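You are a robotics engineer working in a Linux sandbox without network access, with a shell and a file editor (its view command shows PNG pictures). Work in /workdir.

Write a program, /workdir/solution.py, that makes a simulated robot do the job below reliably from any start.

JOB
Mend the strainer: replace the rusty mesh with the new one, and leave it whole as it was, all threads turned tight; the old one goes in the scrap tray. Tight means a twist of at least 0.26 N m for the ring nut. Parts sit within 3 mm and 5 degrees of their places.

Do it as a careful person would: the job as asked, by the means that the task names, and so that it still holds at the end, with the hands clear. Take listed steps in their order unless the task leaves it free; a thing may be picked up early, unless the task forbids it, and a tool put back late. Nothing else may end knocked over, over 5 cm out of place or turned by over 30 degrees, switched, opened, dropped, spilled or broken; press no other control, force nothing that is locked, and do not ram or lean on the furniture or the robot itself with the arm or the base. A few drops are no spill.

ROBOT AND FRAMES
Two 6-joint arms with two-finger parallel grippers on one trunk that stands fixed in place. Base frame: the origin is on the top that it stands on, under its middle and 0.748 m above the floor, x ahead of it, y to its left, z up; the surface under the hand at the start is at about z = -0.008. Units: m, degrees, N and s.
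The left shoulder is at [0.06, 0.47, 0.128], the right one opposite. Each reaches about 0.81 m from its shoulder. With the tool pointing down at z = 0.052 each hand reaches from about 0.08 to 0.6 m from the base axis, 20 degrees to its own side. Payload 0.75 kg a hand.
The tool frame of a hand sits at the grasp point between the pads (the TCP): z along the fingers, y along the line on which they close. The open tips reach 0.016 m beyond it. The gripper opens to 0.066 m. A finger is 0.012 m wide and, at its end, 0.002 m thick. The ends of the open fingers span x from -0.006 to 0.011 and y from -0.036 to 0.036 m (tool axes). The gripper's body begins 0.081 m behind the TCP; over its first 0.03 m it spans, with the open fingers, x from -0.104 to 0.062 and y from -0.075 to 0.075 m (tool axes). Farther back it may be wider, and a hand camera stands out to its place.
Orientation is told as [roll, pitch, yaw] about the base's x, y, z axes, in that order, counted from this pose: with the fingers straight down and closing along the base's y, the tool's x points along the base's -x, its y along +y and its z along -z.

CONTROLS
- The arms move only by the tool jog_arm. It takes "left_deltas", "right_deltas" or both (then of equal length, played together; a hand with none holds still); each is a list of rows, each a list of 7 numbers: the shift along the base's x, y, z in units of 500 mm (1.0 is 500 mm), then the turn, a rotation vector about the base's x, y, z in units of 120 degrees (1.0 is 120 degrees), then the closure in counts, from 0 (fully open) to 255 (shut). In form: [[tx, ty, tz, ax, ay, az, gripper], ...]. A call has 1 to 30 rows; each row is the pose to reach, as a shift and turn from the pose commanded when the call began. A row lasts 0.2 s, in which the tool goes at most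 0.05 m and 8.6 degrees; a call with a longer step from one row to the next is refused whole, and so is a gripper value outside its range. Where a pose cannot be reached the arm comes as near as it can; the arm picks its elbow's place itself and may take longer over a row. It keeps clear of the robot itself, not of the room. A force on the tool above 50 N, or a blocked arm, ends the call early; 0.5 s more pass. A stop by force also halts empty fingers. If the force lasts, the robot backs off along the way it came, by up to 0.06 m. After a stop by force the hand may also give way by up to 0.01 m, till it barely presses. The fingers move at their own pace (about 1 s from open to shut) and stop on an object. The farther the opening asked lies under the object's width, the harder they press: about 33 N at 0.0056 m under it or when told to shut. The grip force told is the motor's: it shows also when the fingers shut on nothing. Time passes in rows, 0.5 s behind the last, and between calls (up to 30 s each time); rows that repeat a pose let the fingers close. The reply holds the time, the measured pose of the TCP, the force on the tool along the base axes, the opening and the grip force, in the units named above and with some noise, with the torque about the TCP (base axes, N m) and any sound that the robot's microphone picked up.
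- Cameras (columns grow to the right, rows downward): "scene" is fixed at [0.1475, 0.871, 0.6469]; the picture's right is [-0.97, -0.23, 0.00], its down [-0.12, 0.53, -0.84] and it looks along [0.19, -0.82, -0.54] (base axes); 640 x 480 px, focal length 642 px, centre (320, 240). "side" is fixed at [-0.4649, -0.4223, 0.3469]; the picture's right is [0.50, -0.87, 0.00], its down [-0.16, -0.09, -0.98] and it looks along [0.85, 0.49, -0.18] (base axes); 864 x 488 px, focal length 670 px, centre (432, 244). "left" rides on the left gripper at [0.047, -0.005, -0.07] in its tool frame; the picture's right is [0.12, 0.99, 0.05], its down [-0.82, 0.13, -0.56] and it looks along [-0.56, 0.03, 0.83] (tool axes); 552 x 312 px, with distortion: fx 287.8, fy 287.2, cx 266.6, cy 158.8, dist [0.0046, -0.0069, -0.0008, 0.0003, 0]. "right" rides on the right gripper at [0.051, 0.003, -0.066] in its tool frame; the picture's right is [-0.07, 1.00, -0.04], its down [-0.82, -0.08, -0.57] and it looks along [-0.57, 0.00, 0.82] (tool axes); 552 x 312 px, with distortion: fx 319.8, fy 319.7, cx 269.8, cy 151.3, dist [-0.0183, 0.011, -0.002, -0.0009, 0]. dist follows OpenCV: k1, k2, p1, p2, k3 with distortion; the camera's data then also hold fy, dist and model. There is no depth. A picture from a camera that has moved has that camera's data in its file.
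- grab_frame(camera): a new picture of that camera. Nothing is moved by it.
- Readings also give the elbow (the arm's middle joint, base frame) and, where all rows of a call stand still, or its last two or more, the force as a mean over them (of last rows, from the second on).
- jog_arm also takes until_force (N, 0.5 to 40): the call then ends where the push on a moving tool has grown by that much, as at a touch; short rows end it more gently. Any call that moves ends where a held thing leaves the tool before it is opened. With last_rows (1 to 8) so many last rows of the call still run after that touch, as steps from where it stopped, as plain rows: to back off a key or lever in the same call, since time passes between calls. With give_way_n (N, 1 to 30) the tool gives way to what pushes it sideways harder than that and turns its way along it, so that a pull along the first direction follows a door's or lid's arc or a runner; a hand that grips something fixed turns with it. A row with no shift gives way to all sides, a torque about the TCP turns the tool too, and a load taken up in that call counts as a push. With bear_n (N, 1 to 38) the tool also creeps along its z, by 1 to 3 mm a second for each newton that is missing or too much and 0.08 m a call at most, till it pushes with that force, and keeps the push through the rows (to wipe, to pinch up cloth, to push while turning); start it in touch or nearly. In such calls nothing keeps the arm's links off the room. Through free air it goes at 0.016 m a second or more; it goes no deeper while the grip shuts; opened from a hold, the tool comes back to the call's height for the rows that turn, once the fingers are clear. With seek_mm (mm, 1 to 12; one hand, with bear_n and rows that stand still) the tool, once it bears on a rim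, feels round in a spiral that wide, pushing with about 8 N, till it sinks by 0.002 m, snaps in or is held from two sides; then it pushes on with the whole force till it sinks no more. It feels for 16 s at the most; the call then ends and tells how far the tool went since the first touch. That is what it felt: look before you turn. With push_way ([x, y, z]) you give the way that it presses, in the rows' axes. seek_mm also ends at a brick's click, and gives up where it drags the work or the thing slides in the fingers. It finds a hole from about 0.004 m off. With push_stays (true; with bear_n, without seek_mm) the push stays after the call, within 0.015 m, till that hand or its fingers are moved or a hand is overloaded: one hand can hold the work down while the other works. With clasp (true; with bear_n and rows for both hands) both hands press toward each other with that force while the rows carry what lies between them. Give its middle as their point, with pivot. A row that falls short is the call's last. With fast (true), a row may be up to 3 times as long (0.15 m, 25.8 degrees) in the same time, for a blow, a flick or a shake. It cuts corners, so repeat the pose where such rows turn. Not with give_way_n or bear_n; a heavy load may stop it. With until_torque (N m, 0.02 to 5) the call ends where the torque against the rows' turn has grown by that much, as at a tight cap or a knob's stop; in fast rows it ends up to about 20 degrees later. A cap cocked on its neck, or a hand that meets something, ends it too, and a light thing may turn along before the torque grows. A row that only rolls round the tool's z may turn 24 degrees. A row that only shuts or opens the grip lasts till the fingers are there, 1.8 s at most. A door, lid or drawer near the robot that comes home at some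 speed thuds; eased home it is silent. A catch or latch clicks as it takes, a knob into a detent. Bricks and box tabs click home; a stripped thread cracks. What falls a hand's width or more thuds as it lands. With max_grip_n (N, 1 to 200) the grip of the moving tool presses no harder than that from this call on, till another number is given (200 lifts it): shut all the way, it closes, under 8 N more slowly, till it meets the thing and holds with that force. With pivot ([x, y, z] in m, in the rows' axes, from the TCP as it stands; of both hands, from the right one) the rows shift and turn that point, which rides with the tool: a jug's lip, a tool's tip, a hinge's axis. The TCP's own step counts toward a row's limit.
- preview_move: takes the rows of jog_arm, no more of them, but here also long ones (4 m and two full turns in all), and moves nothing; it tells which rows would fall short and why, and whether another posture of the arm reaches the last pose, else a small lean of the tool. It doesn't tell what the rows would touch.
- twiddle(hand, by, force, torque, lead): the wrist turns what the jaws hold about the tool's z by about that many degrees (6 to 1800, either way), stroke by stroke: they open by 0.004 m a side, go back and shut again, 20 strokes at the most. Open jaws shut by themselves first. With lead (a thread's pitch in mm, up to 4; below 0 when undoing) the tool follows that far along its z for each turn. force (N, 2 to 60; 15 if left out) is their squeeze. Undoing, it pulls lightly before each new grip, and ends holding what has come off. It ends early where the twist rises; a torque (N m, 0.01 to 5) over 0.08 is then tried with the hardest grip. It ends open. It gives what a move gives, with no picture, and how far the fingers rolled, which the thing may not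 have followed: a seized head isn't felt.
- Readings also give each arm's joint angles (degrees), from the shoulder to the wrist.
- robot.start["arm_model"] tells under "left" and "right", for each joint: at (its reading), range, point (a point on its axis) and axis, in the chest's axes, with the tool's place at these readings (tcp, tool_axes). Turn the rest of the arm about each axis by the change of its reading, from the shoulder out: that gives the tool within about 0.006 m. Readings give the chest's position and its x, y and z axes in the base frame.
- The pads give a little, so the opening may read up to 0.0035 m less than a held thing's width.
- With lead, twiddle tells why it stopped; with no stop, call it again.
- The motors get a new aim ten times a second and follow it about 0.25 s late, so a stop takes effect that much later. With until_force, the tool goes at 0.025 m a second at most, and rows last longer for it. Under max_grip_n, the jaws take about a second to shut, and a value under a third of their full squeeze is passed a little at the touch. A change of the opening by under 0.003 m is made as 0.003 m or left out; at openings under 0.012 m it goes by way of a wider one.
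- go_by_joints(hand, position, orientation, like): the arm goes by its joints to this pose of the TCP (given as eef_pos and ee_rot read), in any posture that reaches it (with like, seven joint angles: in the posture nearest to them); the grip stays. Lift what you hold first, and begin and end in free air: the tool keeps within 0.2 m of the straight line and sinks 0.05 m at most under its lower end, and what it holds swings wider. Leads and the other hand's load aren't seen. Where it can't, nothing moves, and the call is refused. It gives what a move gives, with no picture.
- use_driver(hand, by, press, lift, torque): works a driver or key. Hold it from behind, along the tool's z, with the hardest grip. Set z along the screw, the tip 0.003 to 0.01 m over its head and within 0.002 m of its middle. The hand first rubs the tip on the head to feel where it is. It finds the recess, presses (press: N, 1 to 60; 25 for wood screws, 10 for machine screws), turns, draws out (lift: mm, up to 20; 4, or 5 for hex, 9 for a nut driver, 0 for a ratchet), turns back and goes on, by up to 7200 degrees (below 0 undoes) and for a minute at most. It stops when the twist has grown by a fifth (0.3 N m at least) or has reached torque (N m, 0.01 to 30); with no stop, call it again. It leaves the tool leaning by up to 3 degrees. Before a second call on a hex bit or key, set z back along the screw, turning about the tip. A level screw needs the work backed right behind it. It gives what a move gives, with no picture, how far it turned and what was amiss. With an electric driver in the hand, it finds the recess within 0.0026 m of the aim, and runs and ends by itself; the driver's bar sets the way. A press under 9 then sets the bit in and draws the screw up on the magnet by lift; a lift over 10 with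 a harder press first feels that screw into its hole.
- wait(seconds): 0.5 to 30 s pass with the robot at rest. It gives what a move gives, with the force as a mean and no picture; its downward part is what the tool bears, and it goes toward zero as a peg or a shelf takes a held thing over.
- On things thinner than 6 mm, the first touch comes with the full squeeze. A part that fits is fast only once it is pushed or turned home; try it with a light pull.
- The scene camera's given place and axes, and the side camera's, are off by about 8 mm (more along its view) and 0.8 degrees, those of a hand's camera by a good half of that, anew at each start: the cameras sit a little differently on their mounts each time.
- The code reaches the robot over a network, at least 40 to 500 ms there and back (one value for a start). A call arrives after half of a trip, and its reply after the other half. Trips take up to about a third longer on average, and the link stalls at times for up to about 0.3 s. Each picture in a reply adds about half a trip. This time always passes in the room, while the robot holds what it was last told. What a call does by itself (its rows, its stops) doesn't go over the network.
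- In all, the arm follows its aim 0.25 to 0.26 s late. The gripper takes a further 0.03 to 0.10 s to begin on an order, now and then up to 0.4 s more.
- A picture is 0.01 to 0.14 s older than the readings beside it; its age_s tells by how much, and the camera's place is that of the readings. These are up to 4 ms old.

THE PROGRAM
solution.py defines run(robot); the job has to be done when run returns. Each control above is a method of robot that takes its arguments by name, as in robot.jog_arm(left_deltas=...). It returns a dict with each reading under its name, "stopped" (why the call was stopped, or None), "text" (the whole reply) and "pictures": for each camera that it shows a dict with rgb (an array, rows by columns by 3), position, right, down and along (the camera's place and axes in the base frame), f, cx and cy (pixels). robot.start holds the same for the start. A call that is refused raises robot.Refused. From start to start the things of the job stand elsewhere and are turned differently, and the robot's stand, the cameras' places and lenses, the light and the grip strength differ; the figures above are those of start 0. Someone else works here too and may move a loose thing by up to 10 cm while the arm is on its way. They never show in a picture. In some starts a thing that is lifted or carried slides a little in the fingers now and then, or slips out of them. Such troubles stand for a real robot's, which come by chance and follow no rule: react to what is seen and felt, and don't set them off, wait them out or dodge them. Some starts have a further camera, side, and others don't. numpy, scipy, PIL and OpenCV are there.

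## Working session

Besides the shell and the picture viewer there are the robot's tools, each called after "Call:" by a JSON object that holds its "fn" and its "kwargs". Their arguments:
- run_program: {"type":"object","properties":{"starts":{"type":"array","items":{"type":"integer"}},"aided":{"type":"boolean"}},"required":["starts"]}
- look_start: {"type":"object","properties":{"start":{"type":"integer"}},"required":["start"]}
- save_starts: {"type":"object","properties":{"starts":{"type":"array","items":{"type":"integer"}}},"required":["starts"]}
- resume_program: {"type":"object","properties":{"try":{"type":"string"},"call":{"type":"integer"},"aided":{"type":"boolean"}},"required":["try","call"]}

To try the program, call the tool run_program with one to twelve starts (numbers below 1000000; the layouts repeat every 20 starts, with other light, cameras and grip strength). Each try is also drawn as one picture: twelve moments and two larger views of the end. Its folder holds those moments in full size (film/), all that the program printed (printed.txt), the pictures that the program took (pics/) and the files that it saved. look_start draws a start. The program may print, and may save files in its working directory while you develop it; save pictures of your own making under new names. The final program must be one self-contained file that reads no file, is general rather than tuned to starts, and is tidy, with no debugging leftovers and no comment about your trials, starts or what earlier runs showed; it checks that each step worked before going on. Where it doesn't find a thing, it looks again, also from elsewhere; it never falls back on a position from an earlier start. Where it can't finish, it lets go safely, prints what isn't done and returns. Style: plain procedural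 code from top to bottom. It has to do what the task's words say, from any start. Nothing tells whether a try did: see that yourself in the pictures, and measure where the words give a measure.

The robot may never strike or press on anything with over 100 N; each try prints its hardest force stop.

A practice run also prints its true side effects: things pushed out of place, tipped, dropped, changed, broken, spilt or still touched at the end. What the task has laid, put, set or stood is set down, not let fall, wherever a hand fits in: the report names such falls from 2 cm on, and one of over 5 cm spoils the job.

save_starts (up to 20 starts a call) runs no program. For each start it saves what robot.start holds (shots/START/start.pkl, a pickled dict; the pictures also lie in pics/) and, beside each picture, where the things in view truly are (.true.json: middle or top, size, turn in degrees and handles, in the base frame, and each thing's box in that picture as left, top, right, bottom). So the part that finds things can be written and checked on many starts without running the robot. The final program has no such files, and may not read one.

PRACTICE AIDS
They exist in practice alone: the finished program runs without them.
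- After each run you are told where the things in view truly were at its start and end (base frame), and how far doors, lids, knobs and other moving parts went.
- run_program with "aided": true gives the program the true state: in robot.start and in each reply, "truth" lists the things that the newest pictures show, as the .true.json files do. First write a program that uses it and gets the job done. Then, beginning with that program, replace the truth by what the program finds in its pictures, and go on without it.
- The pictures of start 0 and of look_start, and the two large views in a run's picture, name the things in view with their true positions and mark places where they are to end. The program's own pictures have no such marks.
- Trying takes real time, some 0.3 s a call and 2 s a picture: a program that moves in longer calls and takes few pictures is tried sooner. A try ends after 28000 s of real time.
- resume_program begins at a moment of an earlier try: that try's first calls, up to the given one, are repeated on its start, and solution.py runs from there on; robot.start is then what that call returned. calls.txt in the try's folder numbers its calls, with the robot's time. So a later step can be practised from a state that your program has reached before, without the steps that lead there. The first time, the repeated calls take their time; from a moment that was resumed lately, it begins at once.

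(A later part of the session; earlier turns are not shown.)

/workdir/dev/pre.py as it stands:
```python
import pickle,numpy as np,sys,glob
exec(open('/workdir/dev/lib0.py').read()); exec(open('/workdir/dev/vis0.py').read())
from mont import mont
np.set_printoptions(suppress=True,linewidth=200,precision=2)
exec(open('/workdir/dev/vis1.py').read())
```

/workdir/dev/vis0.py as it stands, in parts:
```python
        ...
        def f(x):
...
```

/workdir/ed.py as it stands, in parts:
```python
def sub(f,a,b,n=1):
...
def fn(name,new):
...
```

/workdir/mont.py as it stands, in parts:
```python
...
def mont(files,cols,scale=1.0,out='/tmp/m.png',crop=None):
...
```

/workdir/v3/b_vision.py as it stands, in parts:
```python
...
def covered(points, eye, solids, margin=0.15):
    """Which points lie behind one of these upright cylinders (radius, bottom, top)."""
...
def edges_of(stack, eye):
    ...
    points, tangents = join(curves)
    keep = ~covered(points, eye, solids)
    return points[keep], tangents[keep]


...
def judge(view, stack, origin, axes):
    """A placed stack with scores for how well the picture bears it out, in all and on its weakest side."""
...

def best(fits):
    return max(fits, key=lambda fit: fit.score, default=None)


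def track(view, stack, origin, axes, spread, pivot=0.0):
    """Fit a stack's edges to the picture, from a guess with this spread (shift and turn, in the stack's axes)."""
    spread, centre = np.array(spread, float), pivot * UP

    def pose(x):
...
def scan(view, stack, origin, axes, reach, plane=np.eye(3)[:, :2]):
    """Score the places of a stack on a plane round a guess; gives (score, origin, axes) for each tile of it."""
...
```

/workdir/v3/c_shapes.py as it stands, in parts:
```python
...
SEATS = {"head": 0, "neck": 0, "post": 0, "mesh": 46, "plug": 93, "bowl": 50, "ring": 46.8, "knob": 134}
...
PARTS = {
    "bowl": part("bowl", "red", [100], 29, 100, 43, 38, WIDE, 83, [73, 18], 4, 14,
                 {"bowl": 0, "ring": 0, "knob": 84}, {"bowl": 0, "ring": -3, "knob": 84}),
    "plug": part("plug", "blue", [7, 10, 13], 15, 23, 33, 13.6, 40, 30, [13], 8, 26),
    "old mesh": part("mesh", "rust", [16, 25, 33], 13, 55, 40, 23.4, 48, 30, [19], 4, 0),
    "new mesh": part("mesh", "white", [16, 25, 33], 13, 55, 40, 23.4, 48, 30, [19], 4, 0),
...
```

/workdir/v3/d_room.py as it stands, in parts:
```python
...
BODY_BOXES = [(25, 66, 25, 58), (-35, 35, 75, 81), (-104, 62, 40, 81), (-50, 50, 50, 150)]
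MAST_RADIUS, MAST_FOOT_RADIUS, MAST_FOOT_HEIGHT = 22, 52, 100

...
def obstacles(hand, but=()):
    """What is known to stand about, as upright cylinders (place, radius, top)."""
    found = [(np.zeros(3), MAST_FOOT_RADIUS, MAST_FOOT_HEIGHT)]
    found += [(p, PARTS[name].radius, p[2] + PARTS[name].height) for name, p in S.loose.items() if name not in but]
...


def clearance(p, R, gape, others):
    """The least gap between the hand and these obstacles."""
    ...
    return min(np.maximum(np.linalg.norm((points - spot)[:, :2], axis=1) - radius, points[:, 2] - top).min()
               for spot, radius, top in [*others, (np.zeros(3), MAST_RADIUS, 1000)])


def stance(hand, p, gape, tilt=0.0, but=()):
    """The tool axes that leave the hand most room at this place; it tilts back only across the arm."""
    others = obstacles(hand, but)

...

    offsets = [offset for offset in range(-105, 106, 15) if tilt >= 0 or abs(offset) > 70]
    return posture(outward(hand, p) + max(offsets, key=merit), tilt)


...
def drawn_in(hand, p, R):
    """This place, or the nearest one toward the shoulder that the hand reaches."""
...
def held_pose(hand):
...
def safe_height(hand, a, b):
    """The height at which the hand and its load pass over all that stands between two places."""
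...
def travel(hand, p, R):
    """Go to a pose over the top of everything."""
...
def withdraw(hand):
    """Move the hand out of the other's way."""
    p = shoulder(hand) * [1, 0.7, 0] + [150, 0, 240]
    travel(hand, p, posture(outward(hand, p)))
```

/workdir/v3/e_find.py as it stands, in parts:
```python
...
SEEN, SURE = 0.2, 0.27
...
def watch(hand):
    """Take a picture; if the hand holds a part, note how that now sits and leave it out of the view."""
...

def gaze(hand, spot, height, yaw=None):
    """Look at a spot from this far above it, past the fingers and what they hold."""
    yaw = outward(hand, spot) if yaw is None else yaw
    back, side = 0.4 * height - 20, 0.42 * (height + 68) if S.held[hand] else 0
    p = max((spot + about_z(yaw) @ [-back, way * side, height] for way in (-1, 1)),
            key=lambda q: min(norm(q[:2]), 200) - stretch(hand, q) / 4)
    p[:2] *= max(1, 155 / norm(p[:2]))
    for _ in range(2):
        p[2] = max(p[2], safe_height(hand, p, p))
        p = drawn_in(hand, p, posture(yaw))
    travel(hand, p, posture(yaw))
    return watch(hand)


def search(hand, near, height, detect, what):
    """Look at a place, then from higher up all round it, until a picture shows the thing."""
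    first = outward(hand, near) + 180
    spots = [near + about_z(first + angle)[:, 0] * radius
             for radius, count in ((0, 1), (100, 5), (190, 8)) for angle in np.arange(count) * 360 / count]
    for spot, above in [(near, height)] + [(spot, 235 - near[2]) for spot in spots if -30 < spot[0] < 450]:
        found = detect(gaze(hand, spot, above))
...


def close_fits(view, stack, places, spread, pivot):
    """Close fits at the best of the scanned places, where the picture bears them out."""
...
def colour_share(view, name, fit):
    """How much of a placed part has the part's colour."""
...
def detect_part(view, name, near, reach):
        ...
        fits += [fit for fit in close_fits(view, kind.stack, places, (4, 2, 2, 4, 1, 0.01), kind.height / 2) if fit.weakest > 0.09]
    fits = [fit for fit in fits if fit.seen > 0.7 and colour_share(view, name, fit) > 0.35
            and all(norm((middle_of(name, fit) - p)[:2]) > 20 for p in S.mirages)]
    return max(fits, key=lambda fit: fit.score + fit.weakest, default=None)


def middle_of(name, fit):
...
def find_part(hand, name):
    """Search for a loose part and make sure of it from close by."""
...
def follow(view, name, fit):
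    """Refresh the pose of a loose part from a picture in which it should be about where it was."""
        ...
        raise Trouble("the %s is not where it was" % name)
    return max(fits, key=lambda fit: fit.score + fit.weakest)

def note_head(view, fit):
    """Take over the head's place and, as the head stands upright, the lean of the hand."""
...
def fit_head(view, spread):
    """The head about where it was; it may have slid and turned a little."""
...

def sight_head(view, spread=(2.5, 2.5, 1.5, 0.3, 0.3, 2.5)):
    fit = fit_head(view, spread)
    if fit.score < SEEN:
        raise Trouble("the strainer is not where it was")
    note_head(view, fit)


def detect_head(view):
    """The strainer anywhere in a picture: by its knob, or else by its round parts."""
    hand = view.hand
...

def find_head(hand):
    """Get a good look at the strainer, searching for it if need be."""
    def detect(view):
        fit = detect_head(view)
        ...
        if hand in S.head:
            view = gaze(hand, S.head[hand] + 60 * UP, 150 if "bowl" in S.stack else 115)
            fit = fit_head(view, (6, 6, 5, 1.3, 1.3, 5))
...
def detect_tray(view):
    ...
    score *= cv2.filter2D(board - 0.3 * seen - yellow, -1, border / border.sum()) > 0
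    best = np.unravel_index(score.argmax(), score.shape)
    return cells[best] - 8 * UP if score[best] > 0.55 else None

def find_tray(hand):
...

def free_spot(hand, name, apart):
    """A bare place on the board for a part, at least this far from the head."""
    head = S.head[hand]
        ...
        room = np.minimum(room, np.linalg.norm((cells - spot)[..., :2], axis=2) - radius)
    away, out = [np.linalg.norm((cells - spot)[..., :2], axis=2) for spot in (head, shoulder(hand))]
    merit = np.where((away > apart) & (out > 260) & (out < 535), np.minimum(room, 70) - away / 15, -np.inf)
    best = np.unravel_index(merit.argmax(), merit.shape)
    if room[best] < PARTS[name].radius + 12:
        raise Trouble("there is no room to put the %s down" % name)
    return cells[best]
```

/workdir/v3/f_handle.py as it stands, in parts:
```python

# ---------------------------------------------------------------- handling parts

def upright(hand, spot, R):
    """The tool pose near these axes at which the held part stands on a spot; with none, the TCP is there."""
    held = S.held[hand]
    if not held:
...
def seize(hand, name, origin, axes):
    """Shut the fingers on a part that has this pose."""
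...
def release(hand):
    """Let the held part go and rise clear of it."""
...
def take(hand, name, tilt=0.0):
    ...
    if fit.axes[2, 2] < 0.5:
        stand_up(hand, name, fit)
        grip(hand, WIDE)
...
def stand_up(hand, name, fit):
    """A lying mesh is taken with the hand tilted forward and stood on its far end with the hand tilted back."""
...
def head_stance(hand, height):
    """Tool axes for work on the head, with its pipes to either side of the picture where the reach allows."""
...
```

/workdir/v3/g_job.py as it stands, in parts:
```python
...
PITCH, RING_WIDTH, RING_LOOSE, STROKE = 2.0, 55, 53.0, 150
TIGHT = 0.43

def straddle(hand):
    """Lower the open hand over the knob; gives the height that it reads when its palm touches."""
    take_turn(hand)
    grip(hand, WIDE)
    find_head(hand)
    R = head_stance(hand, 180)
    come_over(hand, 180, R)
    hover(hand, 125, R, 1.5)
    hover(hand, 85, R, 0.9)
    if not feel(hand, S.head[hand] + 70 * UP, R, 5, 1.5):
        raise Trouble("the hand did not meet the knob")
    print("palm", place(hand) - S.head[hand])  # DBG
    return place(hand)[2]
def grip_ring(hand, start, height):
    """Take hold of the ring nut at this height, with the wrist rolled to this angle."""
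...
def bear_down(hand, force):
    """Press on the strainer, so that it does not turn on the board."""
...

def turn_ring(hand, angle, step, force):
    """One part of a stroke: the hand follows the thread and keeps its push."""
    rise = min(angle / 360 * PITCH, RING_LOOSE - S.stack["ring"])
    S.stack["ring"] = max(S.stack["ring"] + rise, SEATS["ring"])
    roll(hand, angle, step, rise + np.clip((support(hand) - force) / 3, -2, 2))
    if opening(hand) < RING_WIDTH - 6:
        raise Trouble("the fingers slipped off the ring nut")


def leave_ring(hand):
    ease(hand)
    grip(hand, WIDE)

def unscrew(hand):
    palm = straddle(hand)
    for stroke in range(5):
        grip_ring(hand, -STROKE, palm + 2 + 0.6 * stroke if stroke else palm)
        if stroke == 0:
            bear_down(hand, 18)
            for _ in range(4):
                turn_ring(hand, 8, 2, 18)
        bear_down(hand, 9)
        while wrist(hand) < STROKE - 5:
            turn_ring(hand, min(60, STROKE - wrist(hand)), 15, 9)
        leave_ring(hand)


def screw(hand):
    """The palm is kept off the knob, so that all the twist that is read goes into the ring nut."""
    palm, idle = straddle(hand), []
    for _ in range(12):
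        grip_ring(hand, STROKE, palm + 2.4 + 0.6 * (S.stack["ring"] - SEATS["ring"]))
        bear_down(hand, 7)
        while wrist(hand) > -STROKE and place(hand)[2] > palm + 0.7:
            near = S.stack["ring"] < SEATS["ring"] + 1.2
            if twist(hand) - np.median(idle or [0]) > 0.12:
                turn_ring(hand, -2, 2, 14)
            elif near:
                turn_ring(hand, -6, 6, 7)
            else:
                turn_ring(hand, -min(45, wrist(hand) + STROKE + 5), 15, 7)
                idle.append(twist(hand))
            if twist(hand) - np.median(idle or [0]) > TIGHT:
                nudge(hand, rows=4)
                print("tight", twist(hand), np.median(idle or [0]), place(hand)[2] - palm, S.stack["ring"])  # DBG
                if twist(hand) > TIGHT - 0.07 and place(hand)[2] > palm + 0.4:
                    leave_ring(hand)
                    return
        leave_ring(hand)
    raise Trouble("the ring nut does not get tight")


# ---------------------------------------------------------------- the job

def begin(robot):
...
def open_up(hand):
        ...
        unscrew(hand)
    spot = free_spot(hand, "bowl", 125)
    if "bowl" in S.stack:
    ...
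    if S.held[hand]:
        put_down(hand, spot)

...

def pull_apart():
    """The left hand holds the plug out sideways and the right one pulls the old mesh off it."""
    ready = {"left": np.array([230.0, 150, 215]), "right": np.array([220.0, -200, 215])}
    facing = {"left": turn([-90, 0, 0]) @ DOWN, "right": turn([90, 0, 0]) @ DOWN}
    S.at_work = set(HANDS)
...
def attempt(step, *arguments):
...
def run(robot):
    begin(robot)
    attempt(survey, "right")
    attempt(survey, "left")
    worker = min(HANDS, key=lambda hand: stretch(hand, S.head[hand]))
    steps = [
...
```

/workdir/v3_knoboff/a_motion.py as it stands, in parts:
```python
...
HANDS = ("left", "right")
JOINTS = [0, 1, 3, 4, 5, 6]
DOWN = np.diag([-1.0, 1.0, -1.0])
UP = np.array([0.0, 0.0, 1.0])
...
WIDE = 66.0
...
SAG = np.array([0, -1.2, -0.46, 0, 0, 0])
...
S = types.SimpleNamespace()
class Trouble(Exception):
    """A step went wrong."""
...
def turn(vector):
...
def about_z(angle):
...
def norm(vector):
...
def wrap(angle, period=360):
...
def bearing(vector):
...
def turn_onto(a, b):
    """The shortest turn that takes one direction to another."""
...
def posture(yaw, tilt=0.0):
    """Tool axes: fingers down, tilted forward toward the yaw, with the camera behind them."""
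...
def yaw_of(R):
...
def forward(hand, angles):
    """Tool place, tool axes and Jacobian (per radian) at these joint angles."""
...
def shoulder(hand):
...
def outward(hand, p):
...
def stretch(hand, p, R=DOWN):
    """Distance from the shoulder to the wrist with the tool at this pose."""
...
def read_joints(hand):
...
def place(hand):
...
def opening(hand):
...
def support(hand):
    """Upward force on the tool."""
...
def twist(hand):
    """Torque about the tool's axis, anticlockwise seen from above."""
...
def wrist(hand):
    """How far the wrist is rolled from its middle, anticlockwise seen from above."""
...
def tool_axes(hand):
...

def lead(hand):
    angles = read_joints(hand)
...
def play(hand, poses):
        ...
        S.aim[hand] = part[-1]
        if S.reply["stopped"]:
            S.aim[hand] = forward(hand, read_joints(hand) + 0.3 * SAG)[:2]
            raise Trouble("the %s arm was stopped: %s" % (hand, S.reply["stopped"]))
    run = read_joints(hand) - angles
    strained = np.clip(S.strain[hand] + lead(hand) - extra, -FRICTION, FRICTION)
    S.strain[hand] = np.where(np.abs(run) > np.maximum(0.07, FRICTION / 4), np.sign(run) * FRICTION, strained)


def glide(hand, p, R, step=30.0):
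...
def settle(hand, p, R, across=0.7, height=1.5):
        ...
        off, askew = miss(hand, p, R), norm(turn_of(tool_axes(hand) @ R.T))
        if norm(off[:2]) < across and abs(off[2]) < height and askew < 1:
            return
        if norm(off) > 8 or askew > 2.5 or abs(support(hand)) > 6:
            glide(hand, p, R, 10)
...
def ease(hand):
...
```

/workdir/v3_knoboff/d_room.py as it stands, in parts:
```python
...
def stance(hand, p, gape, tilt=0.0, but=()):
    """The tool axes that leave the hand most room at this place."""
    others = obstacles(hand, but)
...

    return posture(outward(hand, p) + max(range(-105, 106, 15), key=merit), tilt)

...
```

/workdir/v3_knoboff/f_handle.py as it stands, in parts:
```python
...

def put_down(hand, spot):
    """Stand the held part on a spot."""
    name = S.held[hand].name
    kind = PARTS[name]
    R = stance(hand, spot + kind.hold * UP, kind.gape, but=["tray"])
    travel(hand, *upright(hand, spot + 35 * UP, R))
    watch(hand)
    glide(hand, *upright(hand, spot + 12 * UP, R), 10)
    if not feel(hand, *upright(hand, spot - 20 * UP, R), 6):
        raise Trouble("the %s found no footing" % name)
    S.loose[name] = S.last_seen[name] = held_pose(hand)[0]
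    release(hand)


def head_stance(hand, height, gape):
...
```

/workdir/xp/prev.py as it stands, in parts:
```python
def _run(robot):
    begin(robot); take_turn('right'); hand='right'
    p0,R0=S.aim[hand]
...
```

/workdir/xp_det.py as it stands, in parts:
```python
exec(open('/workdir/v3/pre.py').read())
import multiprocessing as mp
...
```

Call:
{"fn": "run_program", "kwargs": {"starts": [12], "aided": true}}

```text
start 12: the program ran to its end; ended at 9 s after 25 calls; force stops 0; side effects: none; picture: runs/028_start12/film.png
truly, at the start (base frame, m): new mesh middle [0.007, -0.101, 0.009], turned 77.0 degrees; swirl plug middle [0.158, 0.03, 0.109], turned -101.0 degrees; strainer bowl middle [0.158, 0.03, 0.103], turned -101.0 degrees; ring nut middle [0.158, 0.03, 0.062], turned -101.0 degrees; drain knob middle [0.158, 0.03, 0.146], turned -101.0 degrees; rusty mesh middle [0.158, 0.03, 0.079], turned -101.0 degrees; scrap top [0.233, -0.163, 0.009], turned 79.0 degrees; scrap tray middle [0.233, -0.163, 0.016], turned 79.0 degrees; strainer head middle [0.158, 0.03, 0.035], turned -101.0 degrees; strainer board middle [0.222, 0.017, 0.001], turned -101.0 degrees; teal t-shirt middle [0.471, -0.208, 0.029], its own corners (two of the hem, then the upper outer ends) [[0.549, -0.218, -0.001], [0.477, -0.213, -0.002], [0.441, -0.102, -0.002], [0.51, -0.294, -0.002]], the middle of its top edge [0.392, -0.169, 0.002], 20% lying open; strainer leaflet middle [0.553, 0.122, 0.13], turned -101.0 degrees; folded teal t-shirt middle [0.381, -0.48, 0.032], turned 80.0 degrees; folded teal t-shirt middle [0.381, -0.474, 0.011], turned 78.0 degrees; linen tray middle [0.382, -0.477, 0.003], turned 79.0 degrees
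truly, at the end (base frame, m): new mesh middle [0.007, -0.101, 0.009], turned 77.0 degrees; swirl plug middle [0.158, 0.03, 0.109], turned -101.0 degrees; strainer bowl middle [0.158, 0.03, 0.103], turned -101.0 degrees; ring nut middle [0.158, 0.03, 0.062], turned -101.0 degrees; drain knob middle [0.158, 0.03, 0.146], turned -101.0 degrees; rusty mesh middle [0.158, 0.03, 0.079], turned -101.0 degrees; scrap top [0.233, -0.163, 0.009], turned 79.0 degrees; scrap tray middle [0.233, -0.163, 0.016], turned 79.0 degrees; teal t-shirt middle [0.471, -0.208, 0.029], its own corners (two of the hem, then the upper outer ends) [[0.549, -0.218, -0.001], [0.477, -0.213, -0.002], [0.441, -0.102, -0.002], [0.51, -0.294, -0.002]], the middle of its top edge [0.392, -0.169, 0.002], 20% lying open; strainer board middle [0.222, 0.017, 0.001], turned -101.0 degrees; strainer head middle [0.158, 0.03, 0.035], turned -101.0 degrees; folded teal t-shirt middle [0.381, -0.48, 0.032], turned 80.0 degrees; strainer leaflet middle [0.553, 0.122, 0.13], turned -101.0 degrees; folded teal t-shirt middle [0.381, -0.474, 0.011], turned 78.0 degrees; linen tray middle [0.382, -0.477, 0.003], turned 79.0 degrees
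 -0.002], [0.441, -0.102, -0.002], [0.51, -0.294, -0.002]], 'lies_open': 0.2, 'neck': [0.392, -0.169, 0.002]}, {'name': 'strainer board', 'centre': [0.222, 0.017, 0.001], 'size': [0.5, 0.3, 0.008], 'yaw': -101.0, 'tilt': 0, 'foot_top_z': [-0.003, 0.005]}, {'name': 'strainer head', 'centre': [0.158, 0.03, 0.035], 'size': [0.132, 0.08, 0.06], 'yaw': -101.0, 'tilt': 0, 'foot_top_z': [0.005, 0.065]}, {'name': 'folded teal t-shirt', 'centre': [0.381, -0.48, 0.032], 'size': [0.189, 0.229, 0.021], 'yaw': 80.0, 'tilt': 0, 'foot_top_z': [0.022, 0.043]}, {'name': 'strainer leaflet', 'centre': [0.553, 0.122, 0.13], 'size': [0.42, 0.193, 0.265], 'yaw': -101.0, 'tilt': 0, 'foot_top_z': [-0.003, 0.262]}, {'name': 'folded teal t-shirt', 'centre': [0.381, -0.474, 0.011], 'size': [0.189, 0.229, 0.021], 'yaw': 78.0, 'tilt': 0, 'foot_top_z': [-0.001, 0.024]}, {'name': 'linen tray', 'centre': [0.382, -0.477, 0.003], 'size': [0.24, 0.29, 0.012], 'yaw': 79.0, 'tilt': 0, 'foot_top_z': [-0.003, 0.009]}]}
[7, -101, 14] 180 ['every row is in reach', 'every row is in reach', 'every row is in reach', 'every row is in reach']
[2, -92, 14] 0 ["right hand would fall short: row 3 (row 3: the arm would meet the robot's body; short by 0.041 m and 0.0 degre", "right hand would fall short: row 3 (row 3: the arm would meet the robot's body; short by 0.023 m and 0.0 degre", "right hand would fall short: row 3 (row 3: the arm would meet the robot's body; short by 0.009 m and 0.0 degre", "right hand would fall short: row 3 (row 3: the arm would meet the robot's body; short by 0.004 m and 0.0 degre"]
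[2, -92, 14] 180 ["right hand would fall short: row 3 (row 3: the arm would meet the robot's body; short by 0.005 m and 0.0 degre", 'every row is in reach', 'every row is in reach', 'right hand would fall short: row 1, 2, 3 (row 1: joint 6 at its end (1 is at the shoulder); short by 0.06 m an']
[42, -104, 14] 0 ["right hand would fall short: row 2, 3 (row 2: the arm would meet the robot's body; short by 0.018 m and 0.0 de", "right hand would fall short: row 3 (row 3: the arm would meet the robot's body; short by 0.031 m and 0.0 degre", "right hand would fall short: row 3 (row 3: the arm would meet the robot's body; short by 0.011 m and 0.0 degre", 'right hand would fall short: row 3 (row 3: joint 6 at its end (1 is at the shoulder); short by 0.011 m and 1.0']
[42, -104, 14] 180 ['every row is in reach', 'every row is in reach', 'every row is in reach', 'every row is in reach']
 steps 0 t 2.9 L 0 M 1
```

```bash
cd /workdir && python3 - <<'EOF'
exec(open('/workdir/v3/pre.py').read())
L=load('027:12')
print([[t['tilt'] for t in L[i]['truth'] if t['name']=='new mesh'] for i in (70,71,72)], [k for k in L[70]['reply'] if 'allow' in k])
ims=[]
for d in sorted(glob.glob('runs/02[67]_*')):
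    r=d[5:].replace('_start',':'); L=load(r); i=[i for i,l in enumerate(L) if l['tag']=='pull_apart/watch' and l['hand']=='right']
    if i:
        l=L[i[0]]; v=restore(l); fits=[judge(v,f['stack'],f['origin'],f['axes']) for f in l['fits']]; o,a=held_pose('left'); e=o-47*a[:,2]
        print(r,*['%.2f/%.2f/%.1f %s'%(f.score,f.weakest,f.seen,(f.origin-e).round(0)) for f in sorted(fits,key=lambda f:-f.score)[:3]])
        if r in('027:12','026:5','026:7'): ims.append(label(shown(l),r))
mont(ims,3)
EOF
```

```text
[[90], [72], [9]] ["right joints allow a turn about the tool's z of"]
026:1 0.31/0.23/1.0 [33. -5. 13.] 0.31/0.23/1.0 [33. -5. 13.] 0.30/0.22/1.0 [34. -4. 13.]
026:2 0.35/0.02/0.6 [-11.   3. -11.] 0.34/0.01/0.6 [-11.   3. -11.] 0.15/0.08/1.0 [ 51.  -1. -20.]
026:3 0.34/0.32/1.0 [-31.  -2. -11.] 0.11/-0.09/1.0 [49. -3. 26.] 0.10/-0.08/1.0 [-18. -19. -20.]
026:5 0.30/0.21/1.0 [19. -2.  5.] 0.15/0.12/1.0 [ 47.  -1. -40.] 0.14/0.02/1.0 [53. 11.  7.]
026:6 0.32/0.25/1.0 [22. -2.  0.] 0.31/0.25/1.0 [22. -3.  0.] 0.16/0.11/1.0 [ 28.   2. -36.]
026:7 0.30/0.24/1.0 [21.  0. -1.] 0.14/0.06/1.0 [36. -6. 35.] 0.11/0.01/1.0 [-60.  -4. -30.]
027:12 0.31/0.00/0.4 [-71.   8.  -7.] 0.30/0.25/1.0 [21. -2. 12.] 0.30/0.24/1.0 [22.  1. 12.]
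027:2 0.27/0.02/0.7 [-12.  -3. -12.] 0.18/0.01/0.7 [16.  1. 54.] 0.17/0.07/1.0 [ 13.  -4. -17.]
027:5 0.32/0.27/1.0 [22.  1.  5.] 0.16/0.11/1.0 [ 51.   0. -37.] 0.14/0.04/1.0 [50.  5. 12.]
027:6 0.30/0.26/1.0 [23. -2.  1.] 0.17/0.11/1.0 [ 28.   2. -36.] 0.16/-0.07/1.0 [49. -2.  3.]
027:8 0.32/0.27/1.0 [-19.  -7. -32.] 0.14/-0.01/1.0 [  2.   3. -47.] 0.14/-0.00/1.0 [-16.   9.  -1.]
027:9 0.31/0.29/1.0 [-7.  1.  3.] 0.23/0.16/1.0 [-13. -14.   4.] 0.14/0.02/1.0 [35. -2. 16.]
```

View /tmp/m.png

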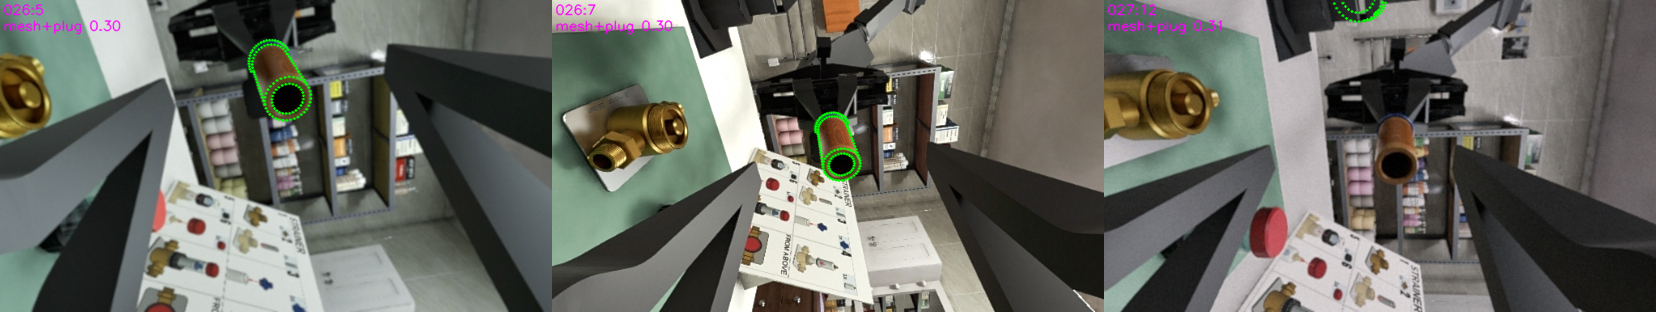

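```bash
cd /workdir && cat > rg.py <<'EOF'
"""rg.py RUN:START ... : screw strokes"""
exec(open('/workdir/v3/pre.py').read())
for r in sys.argv[1:]:
    M=[m for m in load(r,'moves') if m['by'].startswith('screw')]; tot=0; strokes=[[]]
    for m in M:
        if 'turn_ring' in m['by']: tot+=abs(m['q1'][5]-m['q0'][5]); strokes[-1].append(m)
        elif 'grip_ring' in m['by'] and strokes[-1]: strokes.append([])
    strokes=[s for s in strokes if s]
    if strokes: print(r,'total %.0f'%tot,'strokes',*['%.0f(T%.2f-%.2f F%.0f-%.0f)'%(abs(s[-1]['q1'][5]-s[0]['q0'][5]),min(m['tw'] for m in s),max(m['tw'] for m in s),min(m['F'][2] for m in s),max(m['F'][2] for m in s)) for s in strokes],'\n   end',*['%.0f:%.2f/%.0f'%(m['q1'][5],m['tw'],m['F'][2]) for m in sum(strokes,[])[-14:]])
EOF
python3 rg.py 027:8 027:6 026:1 026:3
```

```text
027:8 total 1190 strokes 303(T0.03-0.08 F-0-10) 304(T0.02-0.08 F0-15) 305(T0.01-0.09 F-0-15) 185(T0.02-0.14 F0-14) 71(T0.02-0.26 F5-18) 10(T0.35-0.47 F4-15) 12(T0.39-0.58 F4-14) 
   end -89:0.02/5 -84:0.23/9 -82:0.22/9 -80:0.21/10 -78:0.26/18 -145:0.35/4 -143:0.42/11 -141:0.41/10 -139:0.47/15 -146:0.39/4 -144:0.42/5 -141:0.41/6 -139:0.46/11 -138:0.58/14
027:6 total 1126 strokes 305(T0.03-0.11 F3-14) 305(T0.03-0.11 F3-12) 304(T0.03-0.12 F2-16) 155(T0.04-0.17 F1-15) 57(T0.05-0.58 F2-10) 
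   end 12:0.07/7 6:0.07/4 -0:0.05/4 -6:0.17/15 144:0.10/7 138:0.06/7 132:0.10/2 126:0.06/5 120:0.11/6 114:0.10/10 108:0.08/6 102:0.05/6 96:0.05/9 92:0.58/3
026:1 total 1182 strokes 304(T0.04-0.13 F-0-9) 305(T0.02-0.05 F5-10) 304(T0.02-0.09 F4-10) 261(T0.01-0.47 F3-16) 7(T0.68-0.68 F5-5) 
   end 0:0.07/8 -10:0.09/9 -20:0.05/10 -29:0.08/10 -40:0.09/8 -50:0.06/9 -60:0.09/6 -70:0.09/7 -80:0.05/6 -90:0.04/3 -99:0.09/5 -108:0.39/8 -111:0.47/12 142:0.68/5
026:3 total 1098 strokes 304(T0.03-0.11 F3-12) 304(T0.01-0.08 F3-15) 304(T0.02-0.10 F3-13) 186(T-0.02-0.93 F1-14) 
   end 90:0.09/9 80:0.07/8 70:0.08/2 60:0.06/1 50:0.06/4 39:0.07/7 30:0.03/8 20:0.08/5 10:0.07/4 -0:0.05/6 -10:0.14/11 -20:0.02/5 -30:-0.02/4 -37:0.93/14
```

```bash
cd /workdir && python3 - <<'EOF'
from ed import *
sub('a_','''        if S.reply["stopped"]:
            S.aim[hand] = forward(hand, read_joints(hand) + 0.3 * SAG)[:2]
            raise Trouble("the %s arm was stopped: %s" % (hand, S.reply["stopped"]))
''','''        if S.reply["stopped"]:
            S.aim[hand] = forward(hand, read_joints(hand) + 0.3 * SAG)[:2]
            raise Trouble("the %s arm was stopped: %s" % (hand, S.reply["stopped"]))
        if fell_short():
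            S.aim[hand] = forward(hand, read_joints(hand) + SAG + S.strain[hand])[:2]
            return
''')
sub('a_','''def lead(hand):''','''def fell_short():
    return "out of reach" in S.reply["text"]


def lead(hand):''')
sub('a_','''askew < 1:
            return
''','''askew < 1:
            return
''')
sub('b_','''    keep = ~covered(points, eye, solids)
    return''','''    keep = ~covered(points, eye, solids)
    keep[0] |= not keep.any()
    return''')
fn('best','''
def best(fits):
    return max(fits, key=lambda fit: fit.score, default=None)


def clearest(fits):
    return max(fits, key=lambda fit: fit.score + fit.weakest + fit.seen / 5, default=None)
''')
sub('e_','max(fits, key=lambda fit: fit.score + fit.weakest, default=None)','clearest(fits)')
sub('e_','max(fits, key=lambda fit: fit.score + fit.weakest)','clearest(fits)')
sub('d_','''    offsets = [offset for offset in range(-105, 106, 15) if tilt >= 0 or abs(offset) > 70]
    return posture(outward(hand, p) + max(offsets, key=merit), tilt)''','''    return posture(outward(hand, p) + max(range(-105, 106, 15), key=merit), tilt)''')
sub('d_',' at this place; it tilts back only across the arm.',' at this place.')
sub('d_','''for spot, radius, top in [*others, (np.zeros(3), MAST_RADIUS, 1000)])''','''for spot, radius, top in others + MAST)''')
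sub('d_','''MAST_RADIUS, MAST_FOOT_RADIUS, MAST_FOOT_HEIGHT = 22, 52, 100''','''
# The robot's mast, which leans back, and its foot as upright cylinders (place, radius, top).
MAST = [(np.array([x, 0.0, 0.0]), 25, 1000) for x in (0, -30, -60)]
MAST_FOOT = (np.zeros(3), 52, 100)''')
sub('d_','[(np.zeros(3), MAST_FOOT_RADIUS, MAST_FOOT_HEIGHT)]','[MAST_FOOT]')
fn('gaze','''
def gaze(hand, spot, height, yaw=None):
    """Look at a spot from at least this far above it, past the fingers and what they hold."""
    yaw = outward(hand, spot) if yaw is None else yaw
    for _ in range(3):
        back, side = 0.4 * height - 20, 0.42 * (height + 68) if S.held[hand] else 0
        p = max((spot + about_z(yaw) @ [-back, way * side, height] for way in (-1, 1)),
                key=lambda q: min(norm(q[:2]), 200) - stretch(hand, q) / 4)
        p[:2] *= max(1, 155 / norm(p[:2]))
        p = drawn_in(hand, p, posture(yaw))
        p[2] = max(p[2], safe_height(hand, p, p))
        height = p[2] - spot[2]
    travel(hand, drawn_in(hand, p, posture(yaw)), posture(yaw))
    return watch(hand)


def in_work_area(hand, spot):
    return -40 < spot[0] < (S.head[hand][0] + 190 if hand in S.head else 400) and abs(spot[1]) < 380
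''')
sub('e_','if -30 < spot[0] < 450]','if in_work_area(hand, spot)]')
sub('e_','''    fits = [fit for fit in fits if fit.seen > 0.7 and colour_share(view, name, fit) > 0.35
            and all(norm((middle_of(name, fit) - p)[:2]) > 20 for p in S.mirages)]
    return clearest(fits)
''','''    return clearest(fit for fit in fits if fit.seen > 0.7 and colour_share(view, name, fit) > 0.35
                    and in_work_area(view.hand, fit.origin) and all(norm((middle_of(name, fit) - p)[:2]) > 20 for p in S.mirages))
''')
fn('sight_head','''
def sight_head(view, spread=(2.5, 2.5, 1.5, 0.3, 0.3, 2.5)):
    """Refresh the head's place, unless the hand's load hides it."""
    if judge(view, S.stack, S.head[view.hand], about_z(S.heading[view.hand])).seen > 0.25:
        fit = fit_head(view, spread)
        if fit.score < SEEN:
            raise Trouble("the strainer is not where it was")
        note_head(view, fit)
''')
sub('e_','def find_head(hand):','def find_head(hand, yaw=None):')
sub('e_','150 if "bowl" in S.stack else 115)','150 if "bowl" in S.stack else 115, yaw)')
sub('f_','''    find_head(hand)
    R = head_stance(hand, home + kind.hold + kind.draw)
''','''    find_head(hand, yaw_of(head_stance(hand, home + kind.hold + kind.draw)))
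    R = head_stance(hand, home + kind.hold + kind.draw)
''')
sub('e_','''def free_spot(hand, name, apart):
    """A bare place on the board for a part, at least this far from the head."""''','''def free_spot(hand, name, fetcher):
    """A bare place on the board, well away from the head, where this hand can put a part for that one to fetch."""''')
sub('e_','''    away, out = [np.linalg.norm((cells - spot)[..., :2], axis=2) for spot in (head, shoulder(hand))]
    merit = np.where((away > apart) & (out > 260) & (out < 535), np.minimum(room, 70) - away / 15, -np.inf)
    best = np.unravel_index(merit.argmax(), merit.shape)
    if room[best] < PARTS[name].radius + 12:
        raise Trouble("there is no room to put the %s down" % name)
    return cells[best]''','''    away, *reaches = [np.linalg.norm((cells - spot)[..., :2], axis=2) for spot in (head, shoulder(hand), shoulder(fetcher))]
    usable = (away > 95 + PARTS[name].radius) & (np.minimum(*reaches) > 260) & (np.maximum(*reaches) < 540)
    merit = np.where(usable, np.minimum(room, 70) - away / 15 - np.abs(cells - head)[..., 0] / 20, -np.inf)
    index = np.unravel_index(merit.argmax(), merit.shape)
    if room[index] < PARTS[name].radius + 12:
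        raise Trouble("there is no room to put the %s down" % name)
    return cells[index]''')
sub('e_','''    best = np.unravel_index(score.argmax(), score.shape)
    return cells[best] - 8 * UP if score[best] > 0.55 else None''','''    index = np.unravel_index(score.argmax(), score.shape)
    return cells[index] - 8 * UP if score[index] > 0.55 else None''')
fn('take_turn','')
sub('d_','''    travel(hand, p, posture(outward(hand, p)))
''','''    travel(hand, p, posture(outward(hand, p)))


def take_turn(hand):
    """Give this hand the work place to itself."""
    for other in S.at_work - {hand}:
        withdraw(other)
    S.at_work = {hand}
''')
sub('a_','''JOINTS = [''','''OTHER, SIDE = {"left": "right", "right": "left"}, {"left": 1, "right": -1}
JOINTS = [''')
fn('put_down','''
def put_down(hand, spot):
    """Stand the held part on a spot."""
    name = S.held[hand].name
    kind = PARTS[name]
    R = stance(hand, spot + kind.hold * UP, kind.gape, but=["tray"] if name == "old mesh" else [])
    travel(hand, *upright(hand, spot + 35 * UP, R))
    watch(hand)
    glide(hand, *upright(hand, spot + 12 * UP, R), 10)
    if not feel(hand, *upright(hand, spot - 20 * UP, R), 6):
        raise Trouble("the %s found no footing" % name)
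    S.loose[name] = S.last_seen[name] = held_pose(hand)[0]
    release(hand)
''')
sub('f_','''    grip(hand, WIDE)
    fit = find_part(hand, name)
    if fit.axes[2, 2] < 0.5:
        stand_up(hand, name, fit)
        grip(hand, WIDE)
        fit = find_part(hand, name)
        if fit.axes[2, 2] < 0.5:
            raise Trouble("the %s does not stand" % name)
''','''    fit = find_standing(hand, name)
''')
fn('stand_up','''
def take_lying(hand, name, fit):
    """Pick up a lying mesh by one end, from the board's side if there is room; the hand leans away from the mast."""
    kind, middle = PARTS[name], middle_of(name, fit)

    def axes_for(yaw):
        way = about_z(yaw)[:, 0]
        bank = -15 * np.sign(np.cross(way, middle)[2]) if norm(middle[:2]) < 150 else 0
        return turn(way * bank) @ posture(yaw, 35), way

    def merit(yaw):
        R, way = axes_for(yaw)
        room = min(clearance(middle - 17 * way + 10 * UP, R, kind.gape, obstacles(hand, [name])), 0)
        return room - max(0, abs(wrap(yaw - outward(hand, middle))) - 120) - 10 * np.sign(way @ (S.head[hand] - middle))

    yaw = max((bearing(fit.axes[:, 2]) + flip for flip in (0, 180)), key=merit)
    R, way = axes_for(yaw)
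    travel(hand, middle - 30 * way - 85 * R[:, 2], R)
    grip(hand, kind.gape)
    for distance in (45, 20, 6):
        fit = follow(watch(hand), name, fit)
        R, way = axes_for(yaw + wrap(bearing(fit.axes[:, 2]) - yaw, 180))
        p = middle_of(name, fit) - 17 * way + 11 * np.cross(way, R[:, 1]) - distance * R[:, 2]
        settle(hand, p, R, 1.5)
    fit = follow(watch(hand), name, fit)
    if not feel(hand, p - 18 * UP, R, 5):
        raise Trouble("the fingers did not get down to the %s" % name)
    ease(hand)
    seize(hand, name, middle_of(name, fit) + way * kind.height / 2, turn_onto(UP, -way))
    glide(hand, place(hand) - 60 * R[:, 2], R, 10)
    watch(hand)


def hand_over(giver, name):
    """One hand holds a mesh out sideways, by itself or by its plug; the other grips its free end and draws it away."""
    taker, held = OTHER[giver], S.held[giver]
    toward = np.array([0.0, SIDE[giver], 0.0])
    ready = {hand: MEETING + [35, 175 * SIDE[hand], 0] for hand in HANDS}
    stack = {shape: foot - held.stack["mesh"] for shape, foot in held.stack.items()}
    offer = DOWN if "plug" in stack else posture(-90 * SIDE[giver], 35)
    offer, facing = turn_onto(offer @ held.axes[:, 2], toward) @ offer, turn_onto(-UP, toward) @ DOWN
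    grip(taker, WIDE)
    for hand in (giver, taker):
        travel(hand, ready[hand], DOWN)
    S.at_work = set(HANDS)
    try:
        glide(giver, MEETING - offer @ (held.origin + held.stack["mesh"] * held.axes[:, 2]), offer)
        glide(taker, MEETING - 105 * toward + 30 * facing[:, 0], facing)
        watch(giver)
        origin, axes = held_pose(giver)
        view = watch(taker)
        places = scan(view, stack, origin + held.stack["mesh"] * axes[:, 2], axes, 55, axes[:, :2])
        fit = clearest(close_fits(view, stack, places, (2, 2, 10, 5, 5, 0.01), 0))
        for depth in (-30, -10, 4, 13):
            if not fit or fit.score < SEEN:
                raise Trouble("the %s hand does not see the %s" % (taker, name))
            way = fit.axes[:, 2]
            R = turn_onto(facing[:, 2], way) @ facing
            settle(taker, fit.origin + depth * way, R, 1.5, 1.5)
            fit = track(watch(taker), stack, fit.origin, fit.axes, (2, 2, 3, 2, 2, 0.01))
            print("apart", depth, fit.score, tool_axes(taker).T @ (fit.origin - place(taker)))  # DBG
        seize(taker, name, fit.origin + PARTS[name].height * fit.axes[:, 2], fit.axes @ DOWN)
        if "plug" not in stack:
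            S.held[giver] = None
            grip(giver, WIDE)
        glide(taker, place(taker) - 45 * way, R, 3)
        del held.stack["mesh"]
    finally:
        for hand in (taker, giver):
            glide(hand, ready[hand], DOWN)
    for hand in HANDS:
        watch(hand)


def find_standing(hand, name):
    """Find a loose part; a lying mesh is first passed to the other hand, which stands it up."""
    for _ in range(3):
        take_turn(hand)
        grip(hand, WIDE)
        fit, helper = find_part(hand, name), OTHER[hand]
        if fit.axes[2, 2] > 0.5:
            return fit
        set_aside(helper, helper)
        take_turn(hand)
        take_lying(hand, name, fit)
        hand_over(hand, name)
        set_aside(helper, hand)
    raise Trouble("the %s does not stay upright" % name)


def set_aside(hand, fetcher):
    if S.held[hand]:
        take_turn(hand)
        put_down(hand, free_spot(hand, S.held[hand].name, fetcher))
''')
sub('f_','''# ---------------------------------------------------------------- handling parts
''','''# ---------------------------------------------------------------- handling parts

MEETING = np.array([200.0, 0.0, 215.0])

''')
fn('pull_apart','''
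def pull_apart():
    hand_over("left", "old mesh")
''')
sub('g_','free_spot(hand, "bowl", 125)','free_spot(hand, "bowl", hand)')
fn('survey','''
def survey():
    for hand in HANDS:
        take_turn(hand)
        find_head(hand)
    find_tray("right")
    find_standing("right", "new mesh")
''')
sub('g_','''    attempt(survey, "right")
    attempt(survey, "left")
''','''    attempt(survey)
''')
fn('turn_ring','''
def turn_ring(hand, angle, step, force):
    """One part of a stroke, in which the hand follows the thread and keeps its push; gives how far it turned."""
    rise, before = min(angle / 360 * PITCH, RING_LOOSE - S.stack["ring"]), wrist(hand)
    roll(hand, angle, step, rise + np.clip((support(hand) - force) / 5, -2, 2))
    if opening(hand) < RING_WIDTH - 6:
        raise Trouble("the fingers slipped off the ring nut")
    turned = wrist(hand) - before
    S.stack["ring"] = np.clip(S.stack["ring"] + turned / 360 * PITCH, SEATS["ring"], RING_LOOSE)
    return turned
''')
fn('unscrew','''
def unscrew(hand):
    palm, undone = straddle(hand), 0
    for stroke in range(12):
        grip_ring(hand, -STROKE, palm + 2 + undone / 500 if stroke else palm)
        if stroke == 0:
            bear_down(hand, 18)
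            undone += sum(turn_ring(hand, 8, 2, 18) for _ in range(4))
        bear_down(hand, 9)
        while wrist(hand) < STROKE - 5 and not fell_short():
            undone += turn_ring(hand, min(60, STROKE - wrist(hand)), 15, 9)
        leave_ring(hand)
        if undone > 1400:
            return
    raise Trouble("the ring nut does not come undone")
''')
fn('screw','''
def screw(hand):
    """The palm is kept off the knob, so that all the twist that is read goes into the ring nut.
    The twist aimed at is well above the one asked for; that margin shrinks if the head starts to turn along."""
    palm, idle, wanted = straddle(hand), [0.05], TIGHT + 0.16
    for _ in range(14):
        grip_ring(hand, STROKE, palm + 2.4 + 0.6 * (S.stack["ring"] - SEATS["ring"]))
        bear_down(hand, 7)
        while wrist(hand) > -STROKE and place(hand)[2] > palm + 0.7 and not fell_short():
            if wanted < TIGHT + 0.16 or twist(hand) > np.median(idle) + 0.12:
                bear_down(hand, 17)
                turn_ring(hand, -2, 2, 17)
            elif S.stack["ring"] < SEATS["ring"] + 1:
                turn_ring(hand, -5, 5, 7)
            else:
                turn_ring(hand, -min(45, wrist(hand) + STROKE + 5), 15, 7)
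                idle.append(twist(hand))
            if twist(hand) > np.median(idle) + TIGHT:
                nudge(hand, rows=4)
                print("tight", twist(hand), np.median(idle), wanted, place(hand)[2] - palm, support(hand))  # DBG
                if twist(hand) > np.median(idle) + wanted and place(hand)[2] > palm + 0.4:
                    leave_ring(hand)
                    return
                wanted = max(wanted - 0.02, TIGHT + 0.05)
        leave_ring(hand)
    raise Trouble("the ring nut does not get tight")
''')
sub('g_','TIGHT = 0.43','TIGHT = 0.26')
EOF
python3 mk3.py
```

```text
(no output)
```

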